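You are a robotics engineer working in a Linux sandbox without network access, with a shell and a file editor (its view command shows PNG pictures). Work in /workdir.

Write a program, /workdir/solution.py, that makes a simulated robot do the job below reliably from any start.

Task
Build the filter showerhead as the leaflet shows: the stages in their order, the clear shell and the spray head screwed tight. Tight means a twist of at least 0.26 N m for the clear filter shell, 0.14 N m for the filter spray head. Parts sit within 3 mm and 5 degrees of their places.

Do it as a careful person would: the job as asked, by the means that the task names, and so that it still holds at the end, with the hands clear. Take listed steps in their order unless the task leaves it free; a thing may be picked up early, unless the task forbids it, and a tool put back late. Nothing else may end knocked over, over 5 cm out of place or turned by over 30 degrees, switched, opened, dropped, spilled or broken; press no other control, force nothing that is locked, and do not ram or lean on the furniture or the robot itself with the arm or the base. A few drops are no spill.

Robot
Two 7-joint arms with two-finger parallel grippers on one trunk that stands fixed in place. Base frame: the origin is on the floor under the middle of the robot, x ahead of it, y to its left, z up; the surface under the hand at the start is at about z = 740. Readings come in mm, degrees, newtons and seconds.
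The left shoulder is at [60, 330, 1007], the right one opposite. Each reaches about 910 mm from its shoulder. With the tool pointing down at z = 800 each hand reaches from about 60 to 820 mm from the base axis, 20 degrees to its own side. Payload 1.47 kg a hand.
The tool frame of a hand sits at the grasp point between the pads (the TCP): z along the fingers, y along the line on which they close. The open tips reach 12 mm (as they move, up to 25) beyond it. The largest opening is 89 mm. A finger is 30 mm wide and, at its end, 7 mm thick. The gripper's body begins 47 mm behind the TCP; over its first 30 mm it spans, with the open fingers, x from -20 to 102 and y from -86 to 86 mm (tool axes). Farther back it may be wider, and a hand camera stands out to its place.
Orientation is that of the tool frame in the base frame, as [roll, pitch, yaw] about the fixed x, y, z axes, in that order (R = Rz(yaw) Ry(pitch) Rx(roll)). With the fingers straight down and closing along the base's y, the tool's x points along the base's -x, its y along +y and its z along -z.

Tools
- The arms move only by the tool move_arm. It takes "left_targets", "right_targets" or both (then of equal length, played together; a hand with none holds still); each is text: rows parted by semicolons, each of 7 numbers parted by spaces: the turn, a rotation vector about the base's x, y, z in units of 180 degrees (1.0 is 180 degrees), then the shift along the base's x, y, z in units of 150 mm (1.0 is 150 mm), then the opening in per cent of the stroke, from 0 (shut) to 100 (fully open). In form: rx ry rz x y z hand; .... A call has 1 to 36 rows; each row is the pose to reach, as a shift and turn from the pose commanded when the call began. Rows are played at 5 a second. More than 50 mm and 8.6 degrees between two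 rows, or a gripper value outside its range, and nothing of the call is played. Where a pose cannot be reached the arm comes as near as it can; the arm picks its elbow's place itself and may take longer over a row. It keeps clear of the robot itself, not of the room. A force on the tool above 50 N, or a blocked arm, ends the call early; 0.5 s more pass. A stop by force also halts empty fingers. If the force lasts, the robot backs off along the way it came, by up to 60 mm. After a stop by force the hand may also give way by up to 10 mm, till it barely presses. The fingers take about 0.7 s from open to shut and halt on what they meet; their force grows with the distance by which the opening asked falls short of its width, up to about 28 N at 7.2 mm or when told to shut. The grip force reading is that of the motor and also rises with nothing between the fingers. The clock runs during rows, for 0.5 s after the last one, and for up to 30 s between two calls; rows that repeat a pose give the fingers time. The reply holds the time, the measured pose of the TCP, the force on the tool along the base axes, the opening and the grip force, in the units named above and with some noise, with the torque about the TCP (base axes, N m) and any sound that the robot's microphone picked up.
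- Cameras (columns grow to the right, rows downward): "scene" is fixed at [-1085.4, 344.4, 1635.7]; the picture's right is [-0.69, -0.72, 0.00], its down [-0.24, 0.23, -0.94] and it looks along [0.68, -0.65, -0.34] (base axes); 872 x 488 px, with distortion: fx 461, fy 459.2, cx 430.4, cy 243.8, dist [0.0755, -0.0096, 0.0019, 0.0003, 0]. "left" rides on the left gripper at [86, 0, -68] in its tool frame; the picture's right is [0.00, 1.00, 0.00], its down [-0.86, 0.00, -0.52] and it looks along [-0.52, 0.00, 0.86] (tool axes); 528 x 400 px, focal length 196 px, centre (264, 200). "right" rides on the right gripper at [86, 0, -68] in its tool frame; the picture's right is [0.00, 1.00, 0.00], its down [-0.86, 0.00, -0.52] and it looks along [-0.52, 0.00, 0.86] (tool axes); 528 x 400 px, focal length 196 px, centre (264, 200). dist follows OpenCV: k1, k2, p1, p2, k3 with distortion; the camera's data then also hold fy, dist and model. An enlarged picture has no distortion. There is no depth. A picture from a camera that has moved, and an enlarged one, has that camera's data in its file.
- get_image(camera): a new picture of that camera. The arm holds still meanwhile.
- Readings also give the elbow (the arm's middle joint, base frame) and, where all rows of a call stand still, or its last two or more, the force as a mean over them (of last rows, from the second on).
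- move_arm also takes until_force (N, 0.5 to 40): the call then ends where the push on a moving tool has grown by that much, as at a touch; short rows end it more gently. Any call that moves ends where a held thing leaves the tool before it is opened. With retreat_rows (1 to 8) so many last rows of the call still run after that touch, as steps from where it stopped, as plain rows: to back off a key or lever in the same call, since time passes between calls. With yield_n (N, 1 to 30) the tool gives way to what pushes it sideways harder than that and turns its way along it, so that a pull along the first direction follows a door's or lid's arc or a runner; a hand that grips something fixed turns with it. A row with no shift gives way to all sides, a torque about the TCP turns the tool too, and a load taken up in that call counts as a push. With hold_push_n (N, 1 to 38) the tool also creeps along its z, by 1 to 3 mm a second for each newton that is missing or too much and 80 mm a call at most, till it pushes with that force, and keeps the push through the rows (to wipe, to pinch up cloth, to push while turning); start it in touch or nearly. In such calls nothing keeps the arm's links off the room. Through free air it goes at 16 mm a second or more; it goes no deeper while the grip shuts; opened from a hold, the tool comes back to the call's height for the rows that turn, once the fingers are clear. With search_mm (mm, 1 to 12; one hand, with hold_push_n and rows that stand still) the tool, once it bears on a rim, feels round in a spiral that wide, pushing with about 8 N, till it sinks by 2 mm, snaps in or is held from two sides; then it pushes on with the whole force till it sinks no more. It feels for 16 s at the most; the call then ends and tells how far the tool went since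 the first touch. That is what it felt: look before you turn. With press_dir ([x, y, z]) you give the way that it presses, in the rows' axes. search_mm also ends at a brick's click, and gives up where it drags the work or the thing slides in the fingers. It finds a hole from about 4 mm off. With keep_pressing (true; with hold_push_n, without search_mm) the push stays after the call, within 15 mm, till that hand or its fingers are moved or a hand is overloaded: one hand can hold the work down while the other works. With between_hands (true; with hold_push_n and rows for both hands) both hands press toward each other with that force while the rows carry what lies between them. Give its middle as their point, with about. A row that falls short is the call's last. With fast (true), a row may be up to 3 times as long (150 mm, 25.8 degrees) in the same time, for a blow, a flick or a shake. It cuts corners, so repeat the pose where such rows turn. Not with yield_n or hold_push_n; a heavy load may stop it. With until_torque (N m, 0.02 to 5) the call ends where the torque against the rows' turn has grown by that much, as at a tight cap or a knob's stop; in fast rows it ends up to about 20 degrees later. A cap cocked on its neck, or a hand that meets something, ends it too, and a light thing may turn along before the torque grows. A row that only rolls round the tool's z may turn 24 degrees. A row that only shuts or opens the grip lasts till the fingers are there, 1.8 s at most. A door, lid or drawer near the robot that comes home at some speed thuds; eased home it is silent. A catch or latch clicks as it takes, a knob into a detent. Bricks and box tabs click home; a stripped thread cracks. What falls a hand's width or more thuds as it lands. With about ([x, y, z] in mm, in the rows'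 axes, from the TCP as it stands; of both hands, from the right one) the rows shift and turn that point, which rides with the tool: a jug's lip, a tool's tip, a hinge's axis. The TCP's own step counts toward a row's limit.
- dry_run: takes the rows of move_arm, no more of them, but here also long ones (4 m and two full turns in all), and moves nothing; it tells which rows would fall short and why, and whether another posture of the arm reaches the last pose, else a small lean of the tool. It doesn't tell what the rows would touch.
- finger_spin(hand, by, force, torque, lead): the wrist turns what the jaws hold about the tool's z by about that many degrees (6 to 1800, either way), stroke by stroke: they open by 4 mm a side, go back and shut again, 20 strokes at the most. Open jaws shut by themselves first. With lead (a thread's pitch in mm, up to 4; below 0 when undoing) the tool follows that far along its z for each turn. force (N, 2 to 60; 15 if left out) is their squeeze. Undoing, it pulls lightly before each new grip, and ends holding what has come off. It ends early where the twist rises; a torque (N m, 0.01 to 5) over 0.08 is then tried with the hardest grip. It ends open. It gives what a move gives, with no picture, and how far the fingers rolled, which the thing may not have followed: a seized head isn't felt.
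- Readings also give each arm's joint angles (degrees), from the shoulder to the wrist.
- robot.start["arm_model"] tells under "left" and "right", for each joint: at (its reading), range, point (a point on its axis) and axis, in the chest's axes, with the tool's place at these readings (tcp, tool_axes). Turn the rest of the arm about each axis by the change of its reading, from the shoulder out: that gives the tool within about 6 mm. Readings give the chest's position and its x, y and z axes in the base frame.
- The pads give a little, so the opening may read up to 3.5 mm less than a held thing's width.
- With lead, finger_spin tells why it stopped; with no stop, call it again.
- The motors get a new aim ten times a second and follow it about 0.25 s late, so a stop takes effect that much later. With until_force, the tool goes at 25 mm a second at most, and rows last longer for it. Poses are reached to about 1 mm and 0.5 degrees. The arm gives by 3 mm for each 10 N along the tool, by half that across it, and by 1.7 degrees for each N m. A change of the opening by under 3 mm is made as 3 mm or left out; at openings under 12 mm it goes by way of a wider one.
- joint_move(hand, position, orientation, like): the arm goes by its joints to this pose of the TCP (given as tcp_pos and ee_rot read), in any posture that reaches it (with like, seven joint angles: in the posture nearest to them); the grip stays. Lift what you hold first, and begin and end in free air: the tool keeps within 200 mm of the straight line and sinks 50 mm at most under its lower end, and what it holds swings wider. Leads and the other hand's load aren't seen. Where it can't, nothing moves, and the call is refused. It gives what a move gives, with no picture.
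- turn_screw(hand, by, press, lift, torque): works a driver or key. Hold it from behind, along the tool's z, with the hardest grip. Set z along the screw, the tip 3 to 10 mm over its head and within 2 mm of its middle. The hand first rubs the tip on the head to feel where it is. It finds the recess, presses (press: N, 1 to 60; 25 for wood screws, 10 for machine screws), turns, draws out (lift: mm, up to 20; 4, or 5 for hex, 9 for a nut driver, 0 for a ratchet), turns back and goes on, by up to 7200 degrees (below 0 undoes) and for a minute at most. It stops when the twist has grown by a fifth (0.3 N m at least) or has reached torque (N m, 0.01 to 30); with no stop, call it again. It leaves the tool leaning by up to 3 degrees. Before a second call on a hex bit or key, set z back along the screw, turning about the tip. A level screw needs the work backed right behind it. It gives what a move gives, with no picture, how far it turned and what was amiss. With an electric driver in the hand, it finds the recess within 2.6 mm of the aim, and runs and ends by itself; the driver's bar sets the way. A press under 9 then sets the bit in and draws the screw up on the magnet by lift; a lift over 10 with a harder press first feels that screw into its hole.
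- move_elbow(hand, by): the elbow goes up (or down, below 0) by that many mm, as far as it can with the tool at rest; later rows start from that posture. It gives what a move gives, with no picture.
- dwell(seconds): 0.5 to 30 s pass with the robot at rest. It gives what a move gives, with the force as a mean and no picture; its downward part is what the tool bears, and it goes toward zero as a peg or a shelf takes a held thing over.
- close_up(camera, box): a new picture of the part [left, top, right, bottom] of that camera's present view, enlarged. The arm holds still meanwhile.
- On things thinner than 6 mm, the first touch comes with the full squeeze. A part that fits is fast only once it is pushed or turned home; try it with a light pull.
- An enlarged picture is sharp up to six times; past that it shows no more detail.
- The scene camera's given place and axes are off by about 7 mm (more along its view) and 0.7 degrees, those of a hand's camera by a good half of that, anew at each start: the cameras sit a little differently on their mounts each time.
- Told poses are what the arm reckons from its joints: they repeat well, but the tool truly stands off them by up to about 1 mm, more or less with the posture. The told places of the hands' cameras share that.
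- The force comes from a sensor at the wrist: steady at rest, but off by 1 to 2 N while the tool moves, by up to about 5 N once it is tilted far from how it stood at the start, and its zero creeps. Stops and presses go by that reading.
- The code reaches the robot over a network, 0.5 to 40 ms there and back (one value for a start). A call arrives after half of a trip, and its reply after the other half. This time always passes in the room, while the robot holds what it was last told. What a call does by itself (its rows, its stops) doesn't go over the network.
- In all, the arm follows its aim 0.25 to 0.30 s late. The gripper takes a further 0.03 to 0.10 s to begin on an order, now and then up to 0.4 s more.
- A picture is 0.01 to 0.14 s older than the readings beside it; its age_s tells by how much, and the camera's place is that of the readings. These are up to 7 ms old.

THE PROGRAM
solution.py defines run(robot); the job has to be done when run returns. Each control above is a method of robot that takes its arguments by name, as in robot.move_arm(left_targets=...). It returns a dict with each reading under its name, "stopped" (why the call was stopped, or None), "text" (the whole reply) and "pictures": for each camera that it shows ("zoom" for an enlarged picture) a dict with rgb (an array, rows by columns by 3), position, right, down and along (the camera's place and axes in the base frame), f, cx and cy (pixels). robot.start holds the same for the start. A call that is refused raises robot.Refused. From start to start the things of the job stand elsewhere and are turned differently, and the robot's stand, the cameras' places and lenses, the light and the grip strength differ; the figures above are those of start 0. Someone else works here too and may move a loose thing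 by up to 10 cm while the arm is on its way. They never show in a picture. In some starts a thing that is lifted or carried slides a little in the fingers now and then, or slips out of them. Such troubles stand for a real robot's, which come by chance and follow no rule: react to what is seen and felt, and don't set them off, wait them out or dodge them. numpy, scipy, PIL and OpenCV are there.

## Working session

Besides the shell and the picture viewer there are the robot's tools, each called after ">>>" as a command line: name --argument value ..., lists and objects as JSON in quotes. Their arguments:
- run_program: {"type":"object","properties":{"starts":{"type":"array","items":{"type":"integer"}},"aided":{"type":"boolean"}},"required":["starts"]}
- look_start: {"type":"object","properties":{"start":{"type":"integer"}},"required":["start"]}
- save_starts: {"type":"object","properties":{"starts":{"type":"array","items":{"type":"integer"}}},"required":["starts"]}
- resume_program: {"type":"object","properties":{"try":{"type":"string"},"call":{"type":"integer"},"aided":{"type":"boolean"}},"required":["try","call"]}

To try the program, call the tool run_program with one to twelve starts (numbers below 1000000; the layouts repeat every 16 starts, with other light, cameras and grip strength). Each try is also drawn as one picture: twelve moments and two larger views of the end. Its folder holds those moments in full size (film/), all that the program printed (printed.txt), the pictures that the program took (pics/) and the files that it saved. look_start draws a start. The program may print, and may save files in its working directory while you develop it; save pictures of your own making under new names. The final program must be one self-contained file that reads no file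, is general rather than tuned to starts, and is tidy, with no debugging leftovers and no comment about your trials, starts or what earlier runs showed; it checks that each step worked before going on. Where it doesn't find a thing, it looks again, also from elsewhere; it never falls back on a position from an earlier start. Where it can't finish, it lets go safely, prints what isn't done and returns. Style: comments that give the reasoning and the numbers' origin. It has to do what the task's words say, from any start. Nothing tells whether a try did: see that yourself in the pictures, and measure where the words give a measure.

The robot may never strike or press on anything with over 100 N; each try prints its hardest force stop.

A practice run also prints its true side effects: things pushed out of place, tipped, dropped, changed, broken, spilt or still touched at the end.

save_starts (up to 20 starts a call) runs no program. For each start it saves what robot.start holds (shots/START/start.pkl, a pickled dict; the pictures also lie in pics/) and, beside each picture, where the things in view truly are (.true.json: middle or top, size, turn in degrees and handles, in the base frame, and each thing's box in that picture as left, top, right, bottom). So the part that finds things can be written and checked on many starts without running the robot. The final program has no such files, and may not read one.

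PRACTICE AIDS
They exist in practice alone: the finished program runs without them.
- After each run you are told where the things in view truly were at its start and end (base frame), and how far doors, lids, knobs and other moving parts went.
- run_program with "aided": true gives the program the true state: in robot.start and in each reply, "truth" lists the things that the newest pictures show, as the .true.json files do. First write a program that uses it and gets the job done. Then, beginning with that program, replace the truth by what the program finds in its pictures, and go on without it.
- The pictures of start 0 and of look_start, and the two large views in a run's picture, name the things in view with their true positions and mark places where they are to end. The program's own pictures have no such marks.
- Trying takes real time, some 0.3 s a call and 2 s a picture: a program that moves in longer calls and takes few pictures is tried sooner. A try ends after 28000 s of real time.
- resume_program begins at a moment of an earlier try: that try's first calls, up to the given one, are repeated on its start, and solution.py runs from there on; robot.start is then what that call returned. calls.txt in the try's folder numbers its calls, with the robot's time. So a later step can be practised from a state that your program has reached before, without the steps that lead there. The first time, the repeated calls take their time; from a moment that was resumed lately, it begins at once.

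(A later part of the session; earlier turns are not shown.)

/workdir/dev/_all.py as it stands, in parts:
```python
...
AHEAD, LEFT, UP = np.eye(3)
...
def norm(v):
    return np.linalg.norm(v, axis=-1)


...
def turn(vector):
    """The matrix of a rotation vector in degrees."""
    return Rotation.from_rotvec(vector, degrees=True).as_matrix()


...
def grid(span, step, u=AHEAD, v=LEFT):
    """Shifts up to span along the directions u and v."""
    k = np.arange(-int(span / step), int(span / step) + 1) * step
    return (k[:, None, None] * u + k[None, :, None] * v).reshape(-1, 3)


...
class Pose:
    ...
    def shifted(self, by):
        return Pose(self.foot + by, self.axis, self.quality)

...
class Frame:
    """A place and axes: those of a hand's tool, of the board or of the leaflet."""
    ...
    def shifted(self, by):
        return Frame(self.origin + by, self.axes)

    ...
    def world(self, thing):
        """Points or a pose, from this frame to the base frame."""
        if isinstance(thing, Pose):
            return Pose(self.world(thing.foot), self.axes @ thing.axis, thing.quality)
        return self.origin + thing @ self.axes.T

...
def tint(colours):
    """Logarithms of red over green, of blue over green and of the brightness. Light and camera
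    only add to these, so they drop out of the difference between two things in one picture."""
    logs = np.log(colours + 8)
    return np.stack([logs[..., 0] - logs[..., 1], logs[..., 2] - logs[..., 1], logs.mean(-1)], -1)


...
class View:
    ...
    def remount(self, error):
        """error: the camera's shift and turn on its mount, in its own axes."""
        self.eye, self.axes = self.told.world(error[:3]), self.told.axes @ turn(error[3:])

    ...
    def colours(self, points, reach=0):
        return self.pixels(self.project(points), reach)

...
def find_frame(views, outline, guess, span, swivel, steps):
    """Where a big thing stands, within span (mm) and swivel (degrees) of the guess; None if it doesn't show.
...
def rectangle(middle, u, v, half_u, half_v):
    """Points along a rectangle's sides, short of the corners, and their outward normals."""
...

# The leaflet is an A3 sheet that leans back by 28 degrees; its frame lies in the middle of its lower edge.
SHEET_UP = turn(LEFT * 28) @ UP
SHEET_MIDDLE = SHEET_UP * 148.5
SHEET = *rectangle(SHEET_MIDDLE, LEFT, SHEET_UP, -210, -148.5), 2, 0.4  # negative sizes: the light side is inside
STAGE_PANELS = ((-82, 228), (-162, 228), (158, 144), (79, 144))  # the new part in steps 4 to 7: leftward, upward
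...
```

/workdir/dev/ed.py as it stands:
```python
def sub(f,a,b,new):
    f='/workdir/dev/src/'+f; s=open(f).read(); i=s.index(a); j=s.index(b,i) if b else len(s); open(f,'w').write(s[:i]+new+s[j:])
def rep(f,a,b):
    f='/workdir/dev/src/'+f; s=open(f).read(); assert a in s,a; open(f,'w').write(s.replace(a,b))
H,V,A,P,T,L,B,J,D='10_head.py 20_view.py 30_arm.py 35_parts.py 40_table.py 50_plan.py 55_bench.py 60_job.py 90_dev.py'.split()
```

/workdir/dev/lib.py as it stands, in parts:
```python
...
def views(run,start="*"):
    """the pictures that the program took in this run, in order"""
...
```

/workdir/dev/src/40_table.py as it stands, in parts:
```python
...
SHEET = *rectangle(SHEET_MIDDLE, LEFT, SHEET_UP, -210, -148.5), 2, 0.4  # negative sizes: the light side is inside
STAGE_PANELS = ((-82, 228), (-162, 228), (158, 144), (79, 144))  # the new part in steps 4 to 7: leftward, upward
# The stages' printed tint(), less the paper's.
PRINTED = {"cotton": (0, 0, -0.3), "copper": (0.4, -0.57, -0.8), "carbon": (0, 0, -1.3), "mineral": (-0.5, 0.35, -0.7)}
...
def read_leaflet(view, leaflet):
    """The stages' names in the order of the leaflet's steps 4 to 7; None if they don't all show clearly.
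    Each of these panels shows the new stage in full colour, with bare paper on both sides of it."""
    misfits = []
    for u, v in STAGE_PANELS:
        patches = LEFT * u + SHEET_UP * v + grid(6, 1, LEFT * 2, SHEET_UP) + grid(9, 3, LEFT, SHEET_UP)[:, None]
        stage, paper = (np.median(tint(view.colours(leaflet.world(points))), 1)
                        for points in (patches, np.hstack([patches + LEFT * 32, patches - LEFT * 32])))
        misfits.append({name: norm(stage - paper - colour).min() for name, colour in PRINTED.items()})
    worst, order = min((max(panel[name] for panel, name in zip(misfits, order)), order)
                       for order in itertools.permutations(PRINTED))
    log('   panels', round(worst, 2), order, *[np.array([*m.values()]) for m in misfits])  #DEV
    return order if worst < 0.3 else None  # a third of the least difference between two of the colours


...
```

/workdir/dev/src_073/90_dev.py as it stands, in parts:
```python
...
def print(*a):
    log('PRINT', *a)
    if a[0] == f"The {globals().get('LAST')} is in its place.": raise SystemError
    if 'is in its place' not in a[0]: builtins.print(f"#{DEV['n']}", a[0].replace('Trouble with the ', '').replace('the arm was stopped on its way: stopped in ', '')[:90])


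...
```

```bash
cd /workdir/dev; cat src/50_plan.py; cat src/35_parts.py
```

```text
# ------------------------------------------------------------------ planning

class Relief:
    """The height of whatever stands on the table, in cells of a millimetre. Hands come straight
    down onto their work, so a pose is free if the hand lies above the relief."""
    SIZE = 1200
    MARGINS = {2: 80, 4: 45, 8: 15, 15: 0}  # mm kept from other things: the cost of keeping no more

    def __init__(self, table, close=()):
        """close: the parts that the hand works on. It may come as near to them as to the board."""
        self.corner = table.board.origin[:2] - self.SIZE / 2
        near = np.full((self.SIZE, self.SIZE), table.board.origin[2] + TABLE_TOP, np.float32)
        for x, y, half_x, half_y, top in BLOCKS:
            corners = table.board.world([x, y, top] + np.sign(level(np.arange(45, 360, 90))) * [half_x, half_y, 0])
            cv2.fillConvexPoly(near, np.column_stack(self.cells(corners)[::-1]), corners[0, 2])
        near, others = near - 1.5, np.zeros_like(near)  # fingertips may brush the ground
        clouds = [(near if part in close else others, part.shape.cloud(pose, 1.5) + UP)
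                  for part, pose in table.things()]
        if table.leaflet:
            sheet = SHEET_MIDDLE + grid(215, 2, LEFT, SHEET_UP * 0.72)
            clouds.append((others, table.leaflet.world(sheet - AHEAD * 15)))  # its place is known less well
        for heights, points in clouds:
            np.maximum.at(heights, self.cells(points), points[:, 2])
        near, self.others, self.layers = cv2.dilate(near, disc(1)), cv2.dilate(others, disc(5)), {}
        for margin in self.MARGINS:
            more = margin - max(self.layers, default=0)
            others = cv2.dilate(others, disc(more)) + more
            self.layers[margin] = np.maximum(near, others)

    def cells(self, points):
        return tuple(np.clip(points[:, :2] - self.corner + 0.5, 0, self.SIZE - 1).astype(np.int32).T)

    def headroom(self, points, margin):
        """How far the points may sink and still keep this margin."""
        return (points[:, 2] - self.layers[margin][self.cells(points)]).min()

    def screens(self, point, eye):
        """Whether one of the other things stands in the line of sight."""
        line = np.linspace(point, eye, 50)
        return (line[:, 2] < self.others[self.cells(line)]).any()

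    def crowding(self, points):
        """A cost for how near the points are to other things; infinite where they touch."""
        kept = itertools.takewhile(lambda margin: self.headroom(points, margin) > -0.01, self.MARGINS)
        return min((self.MARGINS[margin] for margin in kept), default=np.inf)


Plan = collections.namedtuple("Plan", "cost arm hold hand gap", defaults=[np.inf] + [None] * 4)
SPINS = np.arange(0, 360, 15)
RELEASE = 8  # mm by which the fingers open to let go
CRAMPED = 150  # from this cost on, a plan has only a few millimetres or degrees to spare


def cheapest(plans, surcharge=lambda plan: 0):
    """The surcharge is slow to reckon, so it is added only to the plans that can still win."""
    best = Plan()
    for plan in sorted(plans, key=lambda plan: plan.cost):
        if plan.cost < best.cost:
            best = min(best, plan._replace(cost=plan.cost + surcharge(plan)), key=lambda plan: plan.cost)
    return best


def hands(hold, pose, spins=SPINS):
    """The hands in which a part that is held so has this pose, one for each spin about its axis."""
    for spin in spins:
        axes = basis(pose.axis) @ turn(UP * spin) @ basis(hold.axis, LEFT).T
        if axes[2, 2] < 0.05:  # never from below
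            yield Frame(pose.foot - axes @ hold.foot, axes)


def aligned(hand, hold, pose):
    """The hand, turned as little as can be and shifted so that the part that it holds has this pose."""
    axes = turn(swing(hand.axes @ hold.axis, pose.axis)) @ hand.axes
    return Frame(pose.foot - axes @ hold.foot, axes)


def awkwardness(arm, hand):
    """A cost for working there: least with the fingers down, on the arm's own side."""
    return 0.8 * slant(hand) + 0.03 * abs(arm.winding(hand) - 90) + 0.03 * (400 - arm.sign * hand.origin[1])


def strained(plans, lift):
    """The cheapest plan, counting the arm's strain at its hand and lift mm higher."""
    return cheapest(plans, lambda plan: 2 * plan.arm.strain(plan.hand, plan.hand.shifted(UP * lift)))


def plan_placing(arm, part, hold, target, relief, fall, spins=SPINS):
    """The best hand for letting go of the part at the target, or up to fall mm above it where there is no room."""
    cloud, plans = np.r_[hand_cloud(round(part.width)), hand_cloud(round(part.width + RELEASE))], []
    for hand in hands(hold, target, spins):
        points = hand.world(cloud)
        above = max(0, -relief.headroom(points, 2))
        if above <= fall:
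            cost = above + relief.crowding(points + UP * above) + awkwardness(arm, hand)
            plans.append(Plan(cost, arm, hold, hand.shifted(UP * above)))
    return strained(plans, 35 - min(relief.headroom(target.foot[None], 2), 0))  # the part comes down over the tube


def plan_grip(arm, part, hold, pose, relief):
    """The best hand and opening for taking the part in this hold."""
    shut, plans = hand_cloud(round(part.width + 5)), []  # the fingers reach deeper as they close
    for hand in hands(hold, pose):
        cost, gap = min((relief.crowding(hand.world(np.r_[hand_cloud(round(gap)), shut])) + extra, gap)
                        for gap, extra in ((part.width + 18, 0), (part.width + 9, 20)))
        cost += 60 * relief.screens(pose.at(part.shape.height / 2), hand.world(CAMERA.origin))
        plans.append(Plan(cost + awkwardness(arm, hand), arm, hold, hand, gap))
    return strained(plans, HOVER)


def plan_grips(table, arms, part, holds, step):
    """The best grip of each arm on a loose part in each hold; a hold costs step more than the one before it."""
    relief = Relief(table, [part] + table.under(part))
    grips = [plan_grip(arm, part, hold, table.loose[part], relief) for hold in holds for arm in arms]
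    return [grip._replace(cost=grip.cost + step * (k // len(arms))) for k, grip in enumerate(grips)]


def plan_carrying(grips, part, target, relief, fall):
    """The best of the grips, counting what it costs to let go of the part at the target."""
    return cheapest(grips, lambda grip: plan_placing(grip.arm, part, grip.hold, target, relief, fall).cost)


def plan_transfer(table, arms, part):
    """The best grip on a loose part among those in which it can also be put in its place."""
    relief = Relief(table.supposing(table.built, {part: None}), table.built)
    return plan_carrying(plan_grips(table, arms, part, part.holds, 2), part, table.seat(part), relief, part.fall)


def plan_pressing(table, arms, part, pose):
    """A plan with two hands whose fingertips bear on a seated ring. The palm has to pass the tube,
    28 mm off the axis, so each hand bears on one half of the ring only, with the pads' corners."""
    aside = 28
    gap = 2 * np.sqrt((part.shape.radius - 3) ** 2 - (aside - 16) ** 2)
    relief, points = Relief(table, table.built), hand_cloud(round(gap + RELEASE)) + AHEAD * 2  # it may brush the tube
    around, plans = list(hands(hold(0, (-aside, 0, tip(gap)), part.shape.height), table.seat(part))), []
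    for arm, change in zip(arms, (0, 30)):  # the arm that has just looked knows the place best
        costs = [strained([Plan(relief.crowding(hand.world(points)), arm, hand=hand)], HOVER).cost
                 + awkwardness(arm, hand) + change for hand in around]
        # Best are the highest side first, then the opposite one, 12 spins on.
        for i, apart in itertools.product(range(len(around)), range(9, 16)):
            cost = costs[i] + costs[i - apart] + 20 * abs(apart - 12) + 150 * pose.axis @ around[i].axes[:, 0]
            plans.append(Plan(cost, arm, None, [around[i], around[i - apart]], gap))
    if not cheapest(plans).arm:
        raise Failure("there is no room to press it home")
    return cheapest(plans)


def plan_move(table, arms, part, before):
    """For a part that can't go straight onto the parts before it: a grip, and a pose in which to lay it down so
    that it can, or at least rests in a less awkward attitude. None if there is no such move."""
    grips = plan_grips(table, arms, part, part.moving_holds(), 0.4)
    relief = Relief(table.supposing(table.built, {part: None}))
    present = np.argmin(abs(np.array(part.tilts) - angle(table.loose[part].axis, UP)))
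    for tilt in part.tilts[:present + 1]:
        moves = []
        for spot, axis in itertools.product(table.free_spots(part), attitudes(tilt, 45)):
            target = table.set_down(part.shape, Pose(spot - axis * part.shape.height / 2, axis))
            moves.append((plan_carrying(grips, part, target, relief, part.drop), target))
        # Along the base's y, a lying part can be taken again from either end.
        for grip, target in sorted(moves, key=lambda move: move[0].cost + 40 * abs(move[1].axis[0])):
            later = table.supposing(before, {part: target})
            if grip.cost < np.inf and (tilt != part.tilts[present] or plan_transfer(later, arms, part).cost < CRAMPED):
                return grip, target
    return None

# ----------------------------------------------------------------- the parts

def hold(lean, point, height):
    """A way to hold a part, as its pose in the tool frame: it is upright while the hand leans so,
    and its axis passes through the point at this height over its foot."""
    axis = UP @ tool(0, lean)
    return Pose(np.array(point) - axis * height, axis)


def by_tips(width, lowest, leans):
    """Holds in which the pads reach down to this height over the part's foot. The more the
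    hand leans, the nearer to the pads' low corner the part sits, so that they still overlap it."""
    return [hold(lean, (x, 0, tip(width)), lowest + (16 - abs(x)) * np.sin(np.radians(abs(lean))))
            for lean, x in zip(leans, np.clip(np.array(leans) / 2.2, -15, 15))]


def by_wall(depth, lean):
    """Holds of the soft seal, which would fold in a grip across it. The pads' corners pinch its wall
    (26.8 mm from its axis) and reach depth below its middle; a whole edge would pull it straight."""
    t = np.radians(-lean)
    return [hold(lean, (depth / np.sin(t) / 2 - 16, side, tip(4) - depth / np.cos(t) / 2), 2) for side in (26.8, -26.8)]


class Part:
    """A part of the kit.
    width: what the opening reads while it is held.
    seat: the height of its foot over the base's foot, once it is in its place.
    fall: how far above its seat it may be let go, where the hand can't reach deeper and the tube guides it.
    hue, brightness: its colour (see HUES), and the range of tint()'s third number less the board's.
    speckle: the range of its pattern's strength (see looks_right).
    coloured: the piece of it that has this colour.
    tilts: the angles from upright at which its axis can rest, from the one it is laid out with to the most awkward.
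    waist: the height at which it is held for moving it from one of these to another.
    drop: how far above the ground it may then be let go."""
    fall, hue, brightness, speckle, tilts, thread, waist, drop = 0, "grey", (-0.3, 9), (0, 9), (0,), None, None, 0

    def __init__(self, name, shape, width, holds, **traits):
        self.name, self.shape, self.coloured, self.width, self.holds = name, shape, shape, width, holds
        vars(self).update(traits)

    def moving_holds(self):
        """Its usual holds, and holds from every direction: by the pads' middle,
        or near one of their corners for when the ground is close."""
        places = ((0, min(10, self.shape.radius / 2)), (-11, 4), (11, 4)) if self.waist else ()
        points = [(x, 0, tip(self.width) - depth) for x, depth in places]
        return self.holds + [hold(lean, point, self.waist) for point in points for lean in range(-165, 180, 15)]

    def mirrors(self, axis):
        """Whether it lies so that mostly its chrome shows."""
        return self.coloured is not self.shape and axis[2] < 0.9

    def looks_right(self, view, pose):
        """Whether a close picture shows its colour at this pose, and its pattern: only the dark
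        holes tell a steel screen from the cotton stage. For chrome, the outline has to do."""
        millimetre = 1 / view.grain(pose.foot)
        inside = cv2.erode(view.silhouette(self.coloured, pose), disc(millimetre)) > 0
        if self.mirrors(pose.axis) or not inside.any():
            return self.mirrors(pose.axis)
        brightness = tint(view.rgb)[..., 2]
        dark, light = np.percentile((brightness - cv2.GaussianBlur(brightness, (0, 0), millimetre))[inside], [20, 80])
        log('     like', view.likeness(self)[inside].mean().round(2), 'speckle', (light - dark).round(3))  #DEV
        return view.likeness(self)[inside].mean() > 0.5 and self.speckle[0] <= light - dark < self.speckle[1]


# lead: mm a turn. length: mm from the first touch to the seat. tight: the twist that the task asks for.
Thread = collections.namedtuple("Thread", "lead length tight")
LEANS = (0, -15, 15, -30, 30)
STAGES = {"cotton": dict(speckle=(0, 0.18)), "copper": dict(hue="orange", brightness=(-9, 9)),
          "carbon": dict(brightness=(-9, 0.15)), "mineral": dict(hue="blue", brightness=(-9, 9))}


def kit(stages):
    """The parts in the leaflet's order, given that of the four stages. Their seats follow from their heights."""
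    def screen(name, seat):
        holds = by_tips(44.7, -2.5, LEANS) + by_tips(44.7, 0, LEANS)  # the latter are for a screen that is off its peg
        return Part(name, SCREEN, 44.7, holds, seat=seat, fall=14, speckle=(0.18, 9))

    # The leaning hand lets the tube pass between palm and camera. The shallow holds are for a seal off its rails.
    seal_holds = by_wall(5.5, -48) + by_wall(5.5, -35) + by_wall(2.2, -48)
    # From above for turning the shell; from the side for taking it as it lies and standing it up.
    shell_holds = [hold(lean, 0 * UP, 80) for lean in LEANS] + [
        hold(lean, 0 * UP, 60 if lean < 0 else 76) for lean in (-80, -70, 80, -60, 70, 60)]
    restrictor_holds = by_tips(13.4, 10, LEANS + (-45, 45)) + [  # the latter are for a restrictor that lies on its side
        hold(lean, (16 * np.sign(lean), 0, tip(13.4) - 4), 10) for lean in (-85, -90, 85, 90)]
    return [
        Part("base", BASE, 12, [hold(lean, 0 * UP, 90) for lean in LEANS], seat=0, speckle=(0, 0.08),
             coloured=BASE_BOSS, tilts=(0, 52, 104.5), waist=75),
        Part("seal", SEAL, 4, seal_holds, seat=30, fall=20, hue="red", brightness=(-9, 9)),
        screen("lower screen", 44),
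        *(Part(name + " stage", STAGE, 44.9, by_tips(44.9, 3, LEANS), seat=48 + 14 * k, fall=14, tilts=(0, 90), waist=7,
               **STAGES[name]) for k, name in enumerate(stages)),
        screen("upper screen", 104),
        Part("shell", SHELL, 54, shell_holds, seat=34, speckle=(0, 0.08), tilts=(91, 0), waist=55,
             thread=Thread(3.0, 9, 0.26)),
        Part("restrictor", RESTRICTOR, 13.4, restrictor_holds, seat=138, hue="green", brightness=(-9, 9),
             tilts=(0, 90, 180), waist=5, drop=6),
        Part("spray head", HEAD, 57.6, [hold(lean, UP * 6, 58) for lean in LEANS], seat=136, speckle=(0.07, 0.3),
             coloured=HEAD_FACE, tilts=(0, 75, 180), waist=57, thread=Thread(1.8, 7, 0.14))]
```

```bash
cd /workdir/dev; cat src/60_job.py; cat build.sh
```

```text
# ------------------------------------------------------------------- the job

TOUCH = 6  # N: well over the 2 N by which the force reading errs while the tool moves
SEATED = 2  # mm over its seat up to which a part counts as in its place; the task allows 3
PATIENCE = 40  # steps for one part, counting a failed one thrice; it takes three to five when all goes well


class Job(Bench):
    """The steps of the assembly."""

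    def __init__(self, robot):
        super().__init__(robot)
        self.flat = None  # where a flat of the held base's foot faces, in the tool frame
        self.source = None  # where the held part can be laid down, in the board's frame

    def build(self):
        self.prepare()
        table, effort, troubles = self.table, collections.Counter(), 0
        self.survey(self.parts[len(table.built):])
        cramped = [part for part in table.loose if self.cramped(part)]
        while len(table.built) < len(self.parts):
            part = self.parts[len(table.built)]
            effort[part] += 3 if troubles else 1
            if effort[part] > PATIENCE:
                raise Failure(f"the {part.name} can't be put in its place")
            try:
                if troubles == 1 and self.holding() is part:
                    self.survey([])  # the board or a neighbour may have been moved
                elif troubles:
                    self.let_go()
                if effort[part] == 1:
                    for arm in self.arms:
                        arm.missed.clear()
                    # The work grows tall, so what lies too near to it is moved away while the hand can get at it.
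                    cramped = [other for other in cramped if other not in table.built and not self.make_room(other)]
                self.advance(part)
                troubles = 0
            except Failure as trouble:
                print(f"Trouble with the {(self.arm.part or part).name}: {trouble}.")
                troubles += 1

    def advance(self, part):
        """Does the next thing that the part needs. It counts as built only once a look shows it seated."""
        table = self.table
        if self.holding():
            return self.insert(part)
        if part in table.loose:
            return self.fetch(part)
        pose = self.seen_on_stack(part)
        if pose and self.seated(part, pose):
            table.built.append(part)
            print(f"The {part.name} is in its place.")
        elif pose and part.thread:
            height = pose.foot[2] - table.seat(part).foot[2]
            self.take_from_above(part, height)
            self.screw(part, height)
        elif pose and part.shape in (SEAL, SCREEN, STAGE):
            self.press(part, pose)
        else:
            self.look_round(part, (pose or table.seat(part).shifted(UP * 10)).at(part.shape.height / 2))
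            self.seek(part)
            del table.built[-1:]  # its fall may have knocked the part before it off, so that one is checked again

    def cramped(self, part):
        """Whether a loose part will be hard to take once the parts before it are built."""
        cost = plan_transfer(self.table.supposing(self.parts[:self.parts.index(part)], {}), self.arms, part).cost
        log('LATER', part.name, round(cost, 0))  #DEV
        return cost >= (CRAMPED if part.tilts[0] else np.inf)  # a lying part needs room to spare, since it may roll

    def make_room(self, part):
        """Tells whether the part is out of the cramp."""
        self.seek(part)
        return not self.cramped(part) or self.move(part)

    def seated(self, part, pose):
        """A part that has been felt home gets the benefit of the millimetre and degree by which a look may err.
        One that merely drops into place needn't have been felt, if it shows clearly."""
        felt = part in self.table.fast
        return (pose.foot[2] - self.table.seat(part).foot[2] < SEATED + felt and angle(pose.axis, UP) < 4 + felt
                and (felt or pose.quality > SURE + 0.15 and not part.thread and part.shape is not SEAL))

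    def fetch(self, part):
        """Takes a loose part for putting it in; or else moves it to where it can be taken so."""
        self.seek(part)
        plan = plan_transfer(self.table, self.arms, part)
        if plan.cost < np.inf:
            self.pick(part, plan)
        elif not self.move(part):
            raise Failure("there is no room to take it")

    def move(self, part):
        """Lays a loose part down in a better place or attitude. Tells whether there was one."""
        move = plan_move(self.table, self.arms, part, self.parts[:self.parts.index(part)])
        if move:
            log('MOVE', part.name, move[1])  #DEV
            self.pick(part, move[0])
            self.source = self.table.board.local(move[1])
            self.let_go()
        return bool(move)

    def pick(self, part, plan):
        arm, table = self.use(plan.arm), self.table
        log('PLAN', part.name, arm.side, round(plan.cost), 'hold', plan.hold, 'winding', round(arm.winding(plan.hand)), 'gap', plan.gap)  #DEV
        arm.gap = plan.gap
        self.travel(arm, plan.hand.shifted(UP * HOVER))
        pose, view = self.inspect(part)
        hand, relief = aligned(plan.hand, plan.hold, pose), Relief(table, [part] + table.under(part))
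        if relief.headroom(hand.world(arm.cloud()), 2) < -1 or arm.strain(hand) == np.inf:
            raise Failure("it doesn't lie as it seemed to")
        if part.shape is BASE:
            self.flat = find_flat(view, pose) @ hand.axes
        arm.settle(hand.shifted(UP * (HOVER - 10)))
        if arm.lower(hand.origin[2], TOUCH) > 2:
            raise Failure("the hand met something on its way down")
        view = arm.look_at(part.shape, pose).among(table.things(part))
        if view.unhidden(part.shape.cloud(pose)).mean() > 0.7:
            pose = fit(part.shape, [view], pose, (2, 2, 0.3), 0.3)
            log('THERE', pose.foot - table.loose[part].foot, pose, versus(part, pose))  #DEV
            if pose.quality < 0.8 * SURE:
                raise Failure("it is no longer between the fingers")
            if part.shape is RESTRICTOR and wrong_way_round(view, pose):
                table.loose[part] = pose.reversed(part.shape.height)
                raise Failure("it lies the other way round")
        arm.grip(0)
        held = arm.hand.local(pose)
        arm.part, arm.hold = part, held.shifted(LEFT * (plan.hold.foot - held.foot))  # the fingers centre it
        self.source = table.board.local(table.loose.pop(part))
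        table.fast.discard(part)
        if self.holding():
            arm.shift(UP * 20, step=5)
        if not self.holding():
            raise Failure("the fingers don't hold it")

    def holding(self):
        """The part that the fingers still hold, if any. The opening may read up to 3.5 mm less than its width."""
        part = self.arm.part
        return part if part and max(part.width - 4.2, part.width / 2) < self.arm.opening < part.width + 2 else None

    def insert(self, part):
        """Carries the held part over the work and lowers it into its place, or onto the start of its thread."""
        arm, table = self.use(self.arm), self.table
        spins = SPINS
        if part.shape is BASE:
            spins = self.misturn(next(hands(arm.hold, table.seat(part)))) + np.arange(0, 360, 60)
        plan = plan_placing(arm, part, arm.hold, table.seat(part), Relief(table, table.built), part.fall, spins)
        if plan.cost == np.inf:
            raise Failure("there is no room to put it in")
        fall = round(plan.hand.world(arm.hold).foot[2] - table.seat(part).foot[2], 1)
        rest, mouth = part.thread.length if part.thread else fall, table.top() - table.seat(part).foot[2]
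        log('PLACING', part.name, round(plan.cost), 'winding', round(arm.winding(plan.hand)), 'fall', round(fall, 1))  #DEV
        self.locate_stack(plan.hand.shifted(UP * (mouth + 20 - fall)))

        def hand_at(height):
            hand = aligned(plan.hand, arm.hold, table.seat(part).shifted(UP * height))
            return hand.turned(UP * self.misturn(hand), table.seat(part).foot) if part.shape is BASE else hand

        if part.shape is SEAL:  # it passes the tube with room to spare, but has to meet the boss exactly
            mouth = max(rest, BASE_BOSS.height - part.seat)
        self.travel(arm, hand_at(mouth + 20))
        flat = self.flat
        for attempt in range(12):
            view = self.check_hold()
            if part.shape is BASE:  # it may have spun in the grip, but between the fingers its holes show less well
                self.flat = find_flat(view, arm.hand.world(arm.hold)) @ arm.hand.axes if attempt % 3 else flat
            drift = table.drift(view, {part: arm.hand.world(arm.hold)}) if part.shape is SEAL else None
            if drift is not None:
                table.board = table.board.shifted(drift * [1, 1, 0])
            # From the third attempt on, the aims spread round the first like a sunflower's seeds, up to 1.4 mm.
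            aside = level(137.5 * attempt) * 0.45 * np.sqrt(max(attempt - 1, 0))
            arm.settle(hand_at(mouth + 3).shifted(aside))
            beyond = 0 if fall else 2  # where the hand has room, it feels for the seat
            short = arm.lower(hand_at(rest - beyond).origin[2], TOUCH, step=3) - beyond
            log('LOWERED', part.name, 'short', round(short, 1), versus(part, arm.hand.world(arm.hold)))  #DEV
            if short <= 2.5:
                break
            arm.shift(UP * (hand_at(mouth + 10).origin[2] - arm.hand.origin[2]), step=8)
        else:
            raise Failure("it doesn't go in")
        if not rest:
            table.fast.add(part)
        if part.thread and angle(arm.hold.axis, -UP) < 5:
            self.screw(part, part.thread.length)
        else:
            self.release()

    def misturn(self, hand):
        """By how much the hand has to turn for the flats of the base's foot to face the socket's."""
        return wrap(bearing(self.table.board.axes[:, 0]) + 30 - bearing(hand.axes @ self.flat), 60)

    def release(self):
        """Opens the fingers a little and lifts them off the part."""
        arm = self.arm
        top = arm.hand.world(arm.part.shape.cloud(arm.hold))[:, 2].max()
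        arm.grip(arm.part.width + RELEASE)
        arm.part = None
        arm.shift(UP * (top + 5 - arm.hand.world(arm.cloud())[:, 2].min()), step=8)

    def press(self, part, pose):
        """Walks a part down with the fingertips, from two sides in turn and in small steps, so that it can't cock."""
        table = self.table
        table.board = table.board.shifted((pose.foot - table.seat(part).foot) * [1, 1, 0])
        seat, (_, arm, _, sides, gap) = table.seat(part), plan_pressing(table, self.by_turn(), part, pose)
        log('PRESS', arm.side, [round(arm.winding(hand)) for hand in sides])  #DEV
        left, steps, firm = pose.foot[2] - seat.foot[2], [4.5, 4.5], 0
        relief, points = Relief(table, table.built), hand_cloud(round(gap + RELEASE)) + AHEAD * 2
        needed = max(-relief.headroom(sides[0].turned(UP * spin, seat.foot).world(points), 8) for spin in SPINS)
        over = UP * (6 + max(12, left, needed))  # this high, the hand can swing round the tube
        self.use(arm).gap = gap
        if part.shape is SEAL and left > 11.3:  # it may lie off centre, with one side on the boss's top (14 mm)
            self.centre_seal(sides[1], over)
        else:
            self.travel(arm, sides[0].shifted(over))
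        for push, side in enumerate([0, 1] * 7):
            hand, other, step = sides[side], left, steps[side]
            arm.gap = gap + 0.4 * max(push - 1, 0) * (left > 9)  # if it doesn't budge, a pad may stand on the boss
            by = arm.sign * (arm.winding(hand) - arm.winding(arm.hand))
            arm.follow([arm.hand.turned(UP * t, seat.foot) for t in np.linspace(0, by, int(abs(by) / 7) + 2)[1:]])
            arm.settle(hand.shifted(over))
            aim, force = other - step if other > 4 else -14, min(4 * step, 36)
            left = arm.lower(hand.origin[2] + max(aim, 10.5 - step), force, step=2) + max(aim, 10.5 - step)
            if left < 8.5:  # past the boss's edge (10 mm) the pads close in, so that they can't slide off the seal
                arm.grip(gap - 3.2)
                left = arm.lower(hand.origin[2] + aim, force, step=2) + aim
            steps[side] += 1.5 * (left > max(other - 1.5, SEATED))  # the arm gives by 3 mm for each 10 N more
            log('PUSHED', side, 'aim', round(aim, 1), 'left', round(left, 1), np.round(hand.local(arm.hand.origin), 1), arm.opening)  #DEV
            arm.grip(gap + RELEASE)
            arm.shift(hand.origin + over - arm.hand.origin, step=10)
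            firm = firm + 1 if aim == -14 and left < SEATED else 0
            if firm == 2:
                table.fast.add(part)
                return
        raise Failure("it doesn't go home")

    def centre_seal(self, hand, over):
        """Pushes the seal's low side in with the pads' edges. hand: the one for pressing that side;
        4.4 mm behind it, the pads just meet a centred seal."""
        arm, back = self.arm, hand.axes[:, 0]
        self.travel(arm, hand.shifted(over + back * 14))
        arm.settle(hand.shifted(over + back * 14))
        arm.lower(hand.origin[2] + 5, TOUCH, step=3)
        arm.shift(back * (4.4 - 14), step=1.5, rest=1, until_force=TOUCH)
        arm.shift(back * 4)
        arm.shift(over - UP * 5, step=10)
        arm.settle(hand.shifted(over), 1)

    def take_from_above(self, part, height):
        """Grips a part that stands on its thread, with the tool's z along its axis."""
        table, hold = self.table, part.holds[0]
        table.loose[part] = table.seat(part).shifted(UP * height)
        try:
            plan = cheapest(plan_grips(table, self.arms, part, [hold], 0))
            if plan.cost == np.inf:
                raise Failure("there is no room to turn it")
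            arm = self.use(plan.arm)
            arm.gap = plan.gap
            self.travel(arm, plan.hand.shifted(UP * HOVER))
            pose = fit(part.shape, [arm.look_at(part.shape, table.loose[part])], table.loose[part], (1, 1, 1), 0.3)
            log('ABOVE', pose.foot - table.loose[part].foot, pose, versus(part, pose))  #DEV
        finally:
            del table.loose[part]
        hand = aligned(plan.hand, hold, Pose(pose.at(part.shape.height / 2) - UP * part.shape.height / 2))
        arm.settle(hand.shifted(UP * (HOVER - 10)))
        if arm.lower(hand.origin[2], TOUCH) > 2:
            raise Failure("the hand met something on its way down")
        arm.part, arm.hold = part, hold

    def screw(self, part, height):
        """Turns the part clockwise, stroke by stroke over the wrist's range, and tightens it."""
        arm, thread = self.arm, part.thread
        begin, end = (295, 45) if arm.side == "left" else (-5, 245)  # 55 degrees remain for tightening
        zero, met = arm.torque[2], False
        try:
            while not met:
                if height < -3 or arm.force[2] > 20:
                    raise Failure("its thread doesn't take")
                if arm.gap or arm.sign * (arm.winding(arm.hand) - end) < 8:
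                    arm.grip(part.width + 12)
                    start = Frame(arm.hand.origin, tool(arm.sign * begin))
                    arm.roll(arm.sign * (arm.winding(arm.hand) - begin), 22)
                    arm.settle(start, 0.6)
                    zero = arm.torque[2]
                    arm.grip(0)
                # A stop takes effect late, so the last millimetre of the thread is turned slowly.
                before, free = arm.winding(arm.hand), (height - 1) / thread.lead * 360
                by, step = (min(free, abs(before - end)), 12) if free > 10 else (min(140, abs(before - end)), 4)
                met = arm.roll(by, step, thread.lead, until_torque=thread.tight / 2 + 0.01 * step)
                height -= abs(arm.winding(arm.hand) - before) / 360 * thread.lead
            # Then a degree at a time, reading the twist at rest. The aim lies well over what the task asks,
            # since the reading errs by some 0.03 N m.
            twists = []
            while max(twists, default=0) < 1.8 * thread.tight and len(twists) < 45:
                arm.play([(-UP, 0 * UP)] * 3)
                twists.append(arm.torque[2] - zero)
            log('SCREWED', part.name, 'left', round(height, 2), 'zero', zero, np.array(twists), versus(part, self.table.seat(part)))  #DEV
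        finally:
            self.release()
        if max(twists) < thread.tight + 0.06:
            raise Failure("it doesn't get tight")
        print(f"The {part.name} is tightened with {max(twists):.2f} N m.")
        self.table.fast.add(part)

    def let_go(self):
        """Leaves the hand empty; what it still holds is laid down gently."""
        arm, part = self.arm, self.arm.part
        if self.holding():
            pose = self.table.board.world(self.source)
            hand = plan_placing(arm, part, arm.hold, pose, Relief(self.table), part.drop + 4).hand
            if hand is None:
                raise Failure(f"there is no room to lay the {part.name} down")
            self.travel(arm, hand.shifted(UP * 25))
            arm.settle(hand.shifted(UP * 20))
            arm.lower(hand.origin[2], TOUCH, step=3)
            self.release()
            self.table.loose[part] = pose
        elif part:
            arm.grip(part.width + 2 * RELEASE)
            arm.part = None
            arm.shift(UP * HOVER, step=10)


def run(robot):
    job = Job(robot)
    try:
        job.build()
        print("The showerhead is built.")
    except Failure as trouble:
        undone = [part.name for part in job.parts if part not in job.table.built] or ["all parts"]
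        print(f"Stopped: {trouble}. Not in place: {', '.join(undone)}.")
    try:
        job.let_go()
        for arm in job.arms if job.table else ():
            job.park(arm)
    except Failure as trouble:
        print(f"The hands may not be clear: {trouble}.")
# build.sh [final | extra dev files]
cd /workdir/dev
if [ "$1" = final ]; then cat src/[1-8]*.py | grep -v '#DEV' | python -c "
import sys,re; print(re.sub(r'\n{4,}','\n\n\n',sys.stdin.read()).rstrip())" > ../solution.py
else cat src/*.py "$@" > ../solution.py; fi
python -m pyflakes ../solution.py 2>/dev/null || python -m py_compile ../solution.py
python attrs.py
```

```bash
cd /workdir/dev; cat > e1.py <<'E'
from ed import *
rep(T,"""# The leaflet is an A3 sheet that leans back by 28 degrees; its frame lies in the middle of its lower edge.
SHEET_UP = turn(LEFT * 28) @ UP
SHEET_MIDDLE = SHEET_UP * 148.5
SHEET = *rectangle(SHEET_MIDDLE, LEFT, SHEET_UP, -210, -148.5), 2, 0.4 ""","""# The leaflet measures 420 by 300 mm and leans back by 30 degrees; its frame lies on the table, 5 mm under its edge.
SHEET_UP = turn(LEFT * 30) @ UP
SHEET_MIDDLE = SHEET_UP * 155
SHEET = *rectangle(SHEET_MIDDLE, LEFT, SHEET_UP, -210, -150), 2, 0.4 """)
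E
PYTHONPATH=. python e1.py
cat > t45.py <<'E'
from lib import *
ims=[];acc=[]
U,W=np.meshgrid(np.arange(220,-220,-.5),np.arange(315,-5,-.5))
def go(v,G,tag):
    print(tag,end=' ')
    F=find_frame([v],SHEET,G,140,25,(10,3.3,1.1))
    P=F.world(LEFT*U[...,None]+SHEET_UP*W[...,None]); im=v.colours(P); acc.append(im)
    return F
for s in range(200,212):
    V=views(73,s); v=[v for v in V if v.n==7][0]; late=[w for w in V if w.side==v.side][-1]
    go(v,Frame(*v.info['board']).shifted([220,0,-8]),f'{s} uncal'); acc.pop()
    v.remount(late.info['mount']); B=Frame(*late.info['board'])
    go(v,B.shifted([220,0,-8]),f'{s} cal  ')
im=np.median(acc,0)[:,:,::-1].astype(np.uint8).copy()
for u,w in STAGE_PANELS:
    cv2.rectangle(im,(int((220-u-12)*2),int((315-w-6)*2)),(int((220-u+12)*2),int((315-w+6)*2)),(0,255,0))
cv2.imwrite('a.png',cv2.resize(im,None,fx=1.5,fy=1.5))
E
OMP_NUM_THREADS=1 python t45.py
```

```text
200 uncal    frame [618.9 -81.2 740. ] -7.29 64 0.97
200 cal      frame [621.32 -81.71 740.71] -7.81 64 0.97
201 uncal    frame [744.5 -23.3 740. ] -6.63 50 0.98
201 cal      frame [746.69 -26.67 739.89] -5.94 50 0.98
202 uncal    frame [717.8  76.7 740. ] -0.69 64 0.95
202 cal      frame [723.7   73.97 739.57] -0.69 64 0.94
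203 uncal    frame [648.9   3.3 740. ] -0.52 64 0.81
203 cal      frame [652.31   8.25 739.44] -0.52 64 1.0
204 uncal    frame [ 794.5 -156.7  740. ] 0.69 64 1.0
204 cal      frame [ 794.88 -153.79  740.43] 0.33 64 1.0
205 uncal    frame [580.1   3.3 740. ] -1.74 64 0.62
205 cal      frame [582.84   2.47 739.8 ] -1.92 64 1.0
206 uncal    frame [ 714.4 -121.1  740. ] 7.6 64 0.98
206 cal      frame [ 715.46 -122.64  739.36] 7.64 64 0.98
207 uncal    frame [583.4   0.  740. ] 5.56 64 0.73
207 cal      frame [597.75   3.57 739.72] 5.56 64 0.97
208 uncal    frame [762.3 -32.3 740. ] 8.47 64 0.94
208 cal      frame [754.68 -35.4  739.34] 8.35 64 0.95
209 uncal    frame [664.5  18.9 740. ] -6.77 64 0.92
209 cal      frame [657.96  17.97 738.96] -6.42 64 0.92
210 uncal    frame [ 766.7 -171.2  740. ] -7.26 64 0.97
210 cal      frame [ 762.46 -172.91  739.65] -8.48 64 1.0
211 uncal    frame [727.8  33.4 740. ] -12.15 64 0.61
211 cal      frame [723.24  31.04 740.26] -11.78 64 0.97
```

View /workdir/dev/a.png

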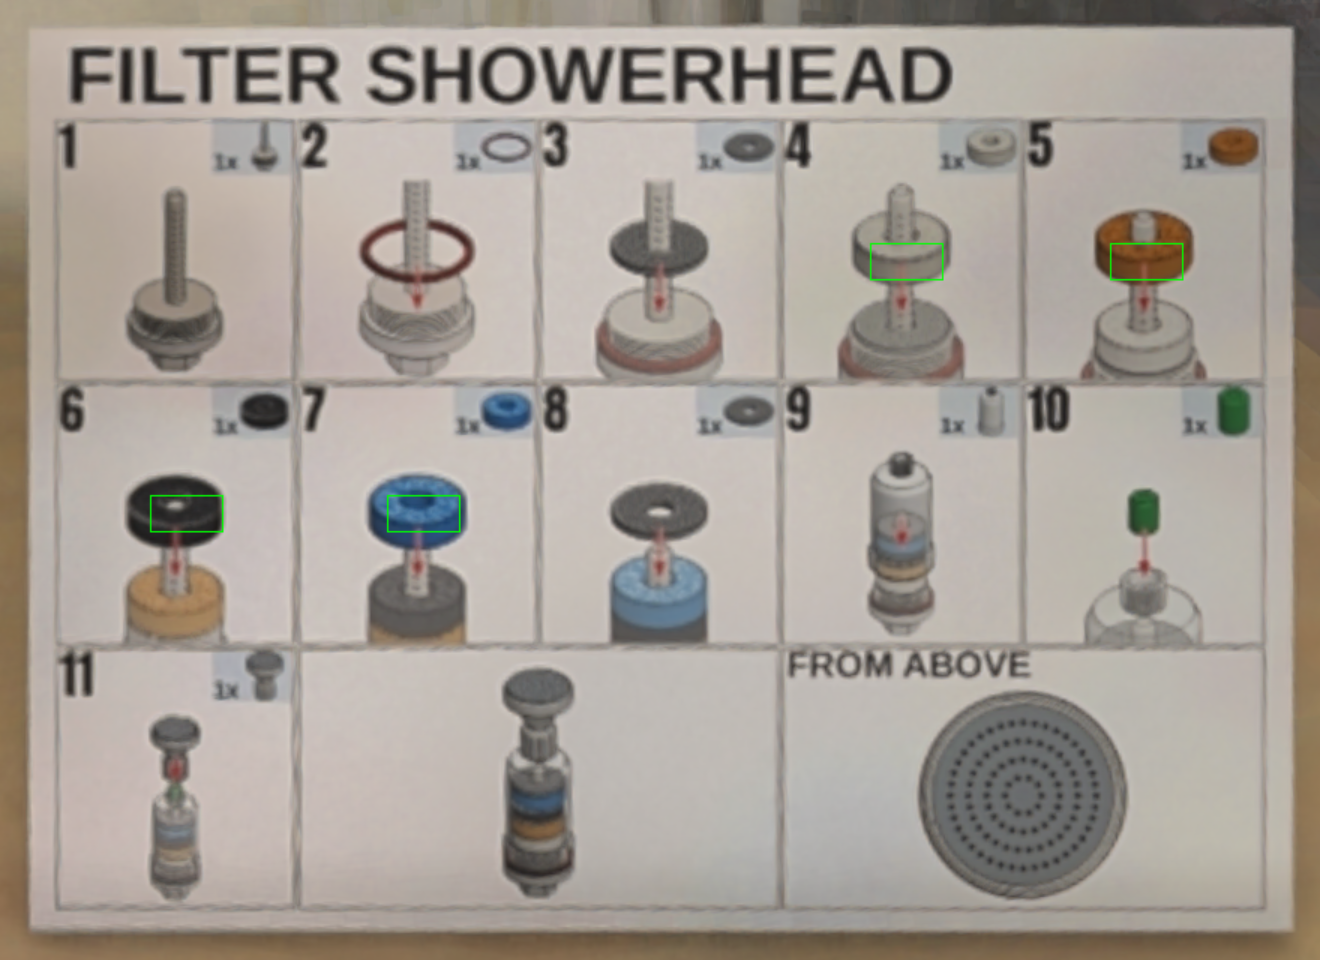

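```bash
cd /workdir/dev; cat > e1.py <<'E'
from ed import *
rep(T,"((-82, 228), (-162, 228), (158, 144), (79, 144))","((-80, 233), (-161, 233), (161, 145), (81, 145))")
sub(T,"""    misfits = []
    for u, v in STAGE_PANELS:""","    worst, order = min(","""    misfits = []
    for u, v in STAGE_PANELS:
        patch = LEFT * u + SHEET_UP * v + grid(6, 1, LEFT * 2, SHEET_UP)
        stage, paper = (np.median(tint(view.colours(leaflet.world(points))), 0)
                        for points in (patch, np.r_[patch + LEFT * 32, patch - LEFT * 32]))
        misfits.append({name: norm(stage - paper - colour) for name, colour in PRINTED.items()})
""")
E
PYTHONPATH=. python e1.py; grep -n -A16 "^def read_leaflet" src/40_table.py; cat ed.py; diff src_073/55_bench.py src/55_bench.py
```

```text
192:def read_leaflet(view, leaflet):
193-    """The stages' names in the order of the leaflet's steps 4 to 7; None if they don't all show clearly.
194-    Each of these panels shows the new stage in full colour, with bare paper on both sides of it."""
195-    misfits = []
196-    for u, v in STAGE_PANELS:
197-        patch = LEFT * u + SHEET_UP * v + grid(6, 1, LEFT * 2, SHEET_UP)
198-        stage, paper = (np.median(tint(view.colours(leaflet.world(points))), 0)
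199-                        for points in (patch, np.r_[patch + LEFT * 32, patch - LEFT * 32]))
200-        misfits.append({name: norm(stage - paper - colour) for name, colour in PRINTED.items()})
201-    worst, order = min((max(panel[name] for panel, name in zip(misfits, order)), order)
202-                       for order in itertools.permutations(PRINTED))
203-    log('   panels', round(worst, 2), order, *[np.array([*m.values()]) for m in misfits])  #DEV
204-    return order if worst < 0.3 else None  # a third of the least difference between two of the colours
205-
206-
207-def match(like, silhouette, band, reach):
208-    """How much more like there is inside the silhouette than in a band round it, at the best
def sub(f,a,b,new):
    f='/workdir/dev/src/'+f; s=open(f).read(); i=s.index(a); j=s.index(b,i) if b else len(s); open(f,'w').write(s[:i]+new+s[j:])
def rep(f,a,b):
    f='/workdir/dev/src/'+f; s=open(f).read(); assert a in s,a; open(f,'w').write(s.replace(a,b))
H,V,A,P,T,L,B,J,D='10_head.py 20_view.py 30_arm.py 35_parts.py 40_table.py 50_plan.py 55_bench.py 60_job.py 90_dev.py'.split()
89,91c89,92
<         self.parts = kit(self.read_steps())
<         sockets = [self.calibrate(self.use(arm)) for arm in self.arms]
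<         shared, board = np.mean(sockets, 0), self.table.board
---
>         table = self.table
>         next(self.leaflet_views())  # for now only so that the arms keep clear of it
>         sockets, filled = zip(*(self.calibrate(self.use(arm)) for arm in self.arms))
>         shared = np.mean(sockets, 0)
94c95,99
<         self.table.board = board.shifted(shared - board.world(SOCKET))
---
>         table.board = table.board.shifted(shared - table.board.world(SOCKET))
>         readings = (read_leaflet(view, table.leaflet) for view in self.leaflet_views())
>         self.parts = kit(next(order for order in readings if order))
>         if any(filled):
>             table.built = self.parts[:1]
115,125c120,134
<     def read_steps(self):
<         """Finds the leaflet behind the board and reads the order of the stages from it."""
<         board = self.table.board
<         middle = board.world(np.array([300, 0, 125]))
<         for arm in sorted(self.arms, key=lambda arm: -arm.sign * middle[1]):
<             self.travel(self.use(arm), viewpoint(middle, tool(0, 25), 480, 0, -12))
<             view = arm.look(middle, 240)
<             self.table.leaflet = find_frame([view], SHEET, board.shifted([220, 0, TABLE_TOP]), 140, 25, (10, 3.3, 1.1))
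<             if self.table.leaflet:
<                 return read_leaflet(view, self.table.leaflet)
<         raise Failure("the leaflet isn't in sight")
---
>     def leaflet_views(self):
>         """Pictures of the leaflet behind the board, from one place after another.
>         Each is aimed at where the last one showed it."""
>         table = self.table
>         for distance, arm in itertools.product((480, 430, 530), self.by_turn()):
>             guess = table.leaflet or table.board.shifted([220, 0, TABLE_TOP])
>             middle = guess.world(SHEET_MIDDLE)
>             self.use(arm)
>             if self.vantage(middle[None], [viewpoint(middle, tool(0, 25), distance, 0, -12)]):
>                 view = arm.look(middle, 240 if table.leaflet else 300)
>                 leaflet = find_frame([view], SHEET, guess, 140, 25, (10, 3.3, 1.1))
>                 if leaflet:
>                     table.leaflet = leaflet
>                     yield view
>         raise Failure("the leaflet can't be read")
129c138,139
<         that stand in it already) from all sides. Returns where this arm reckons the socket to be."""
---
>         that stand in it already) from all sides. Returns where this arm reckons the socket to be,
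>         and whether the base is in it."""
131c141
<         seen = []
---
>         seen, filled = [], 0
141c151
<                         socket, self.table.built = pose.at(SOCKET[2]), self.parts[:1]
---
>                         socket, filled = pose.at(SOCKET[2]), filled + 1
159c169
<         return solution[6:]
---
>         return solution[6:], filled > len(seen) / 2
```

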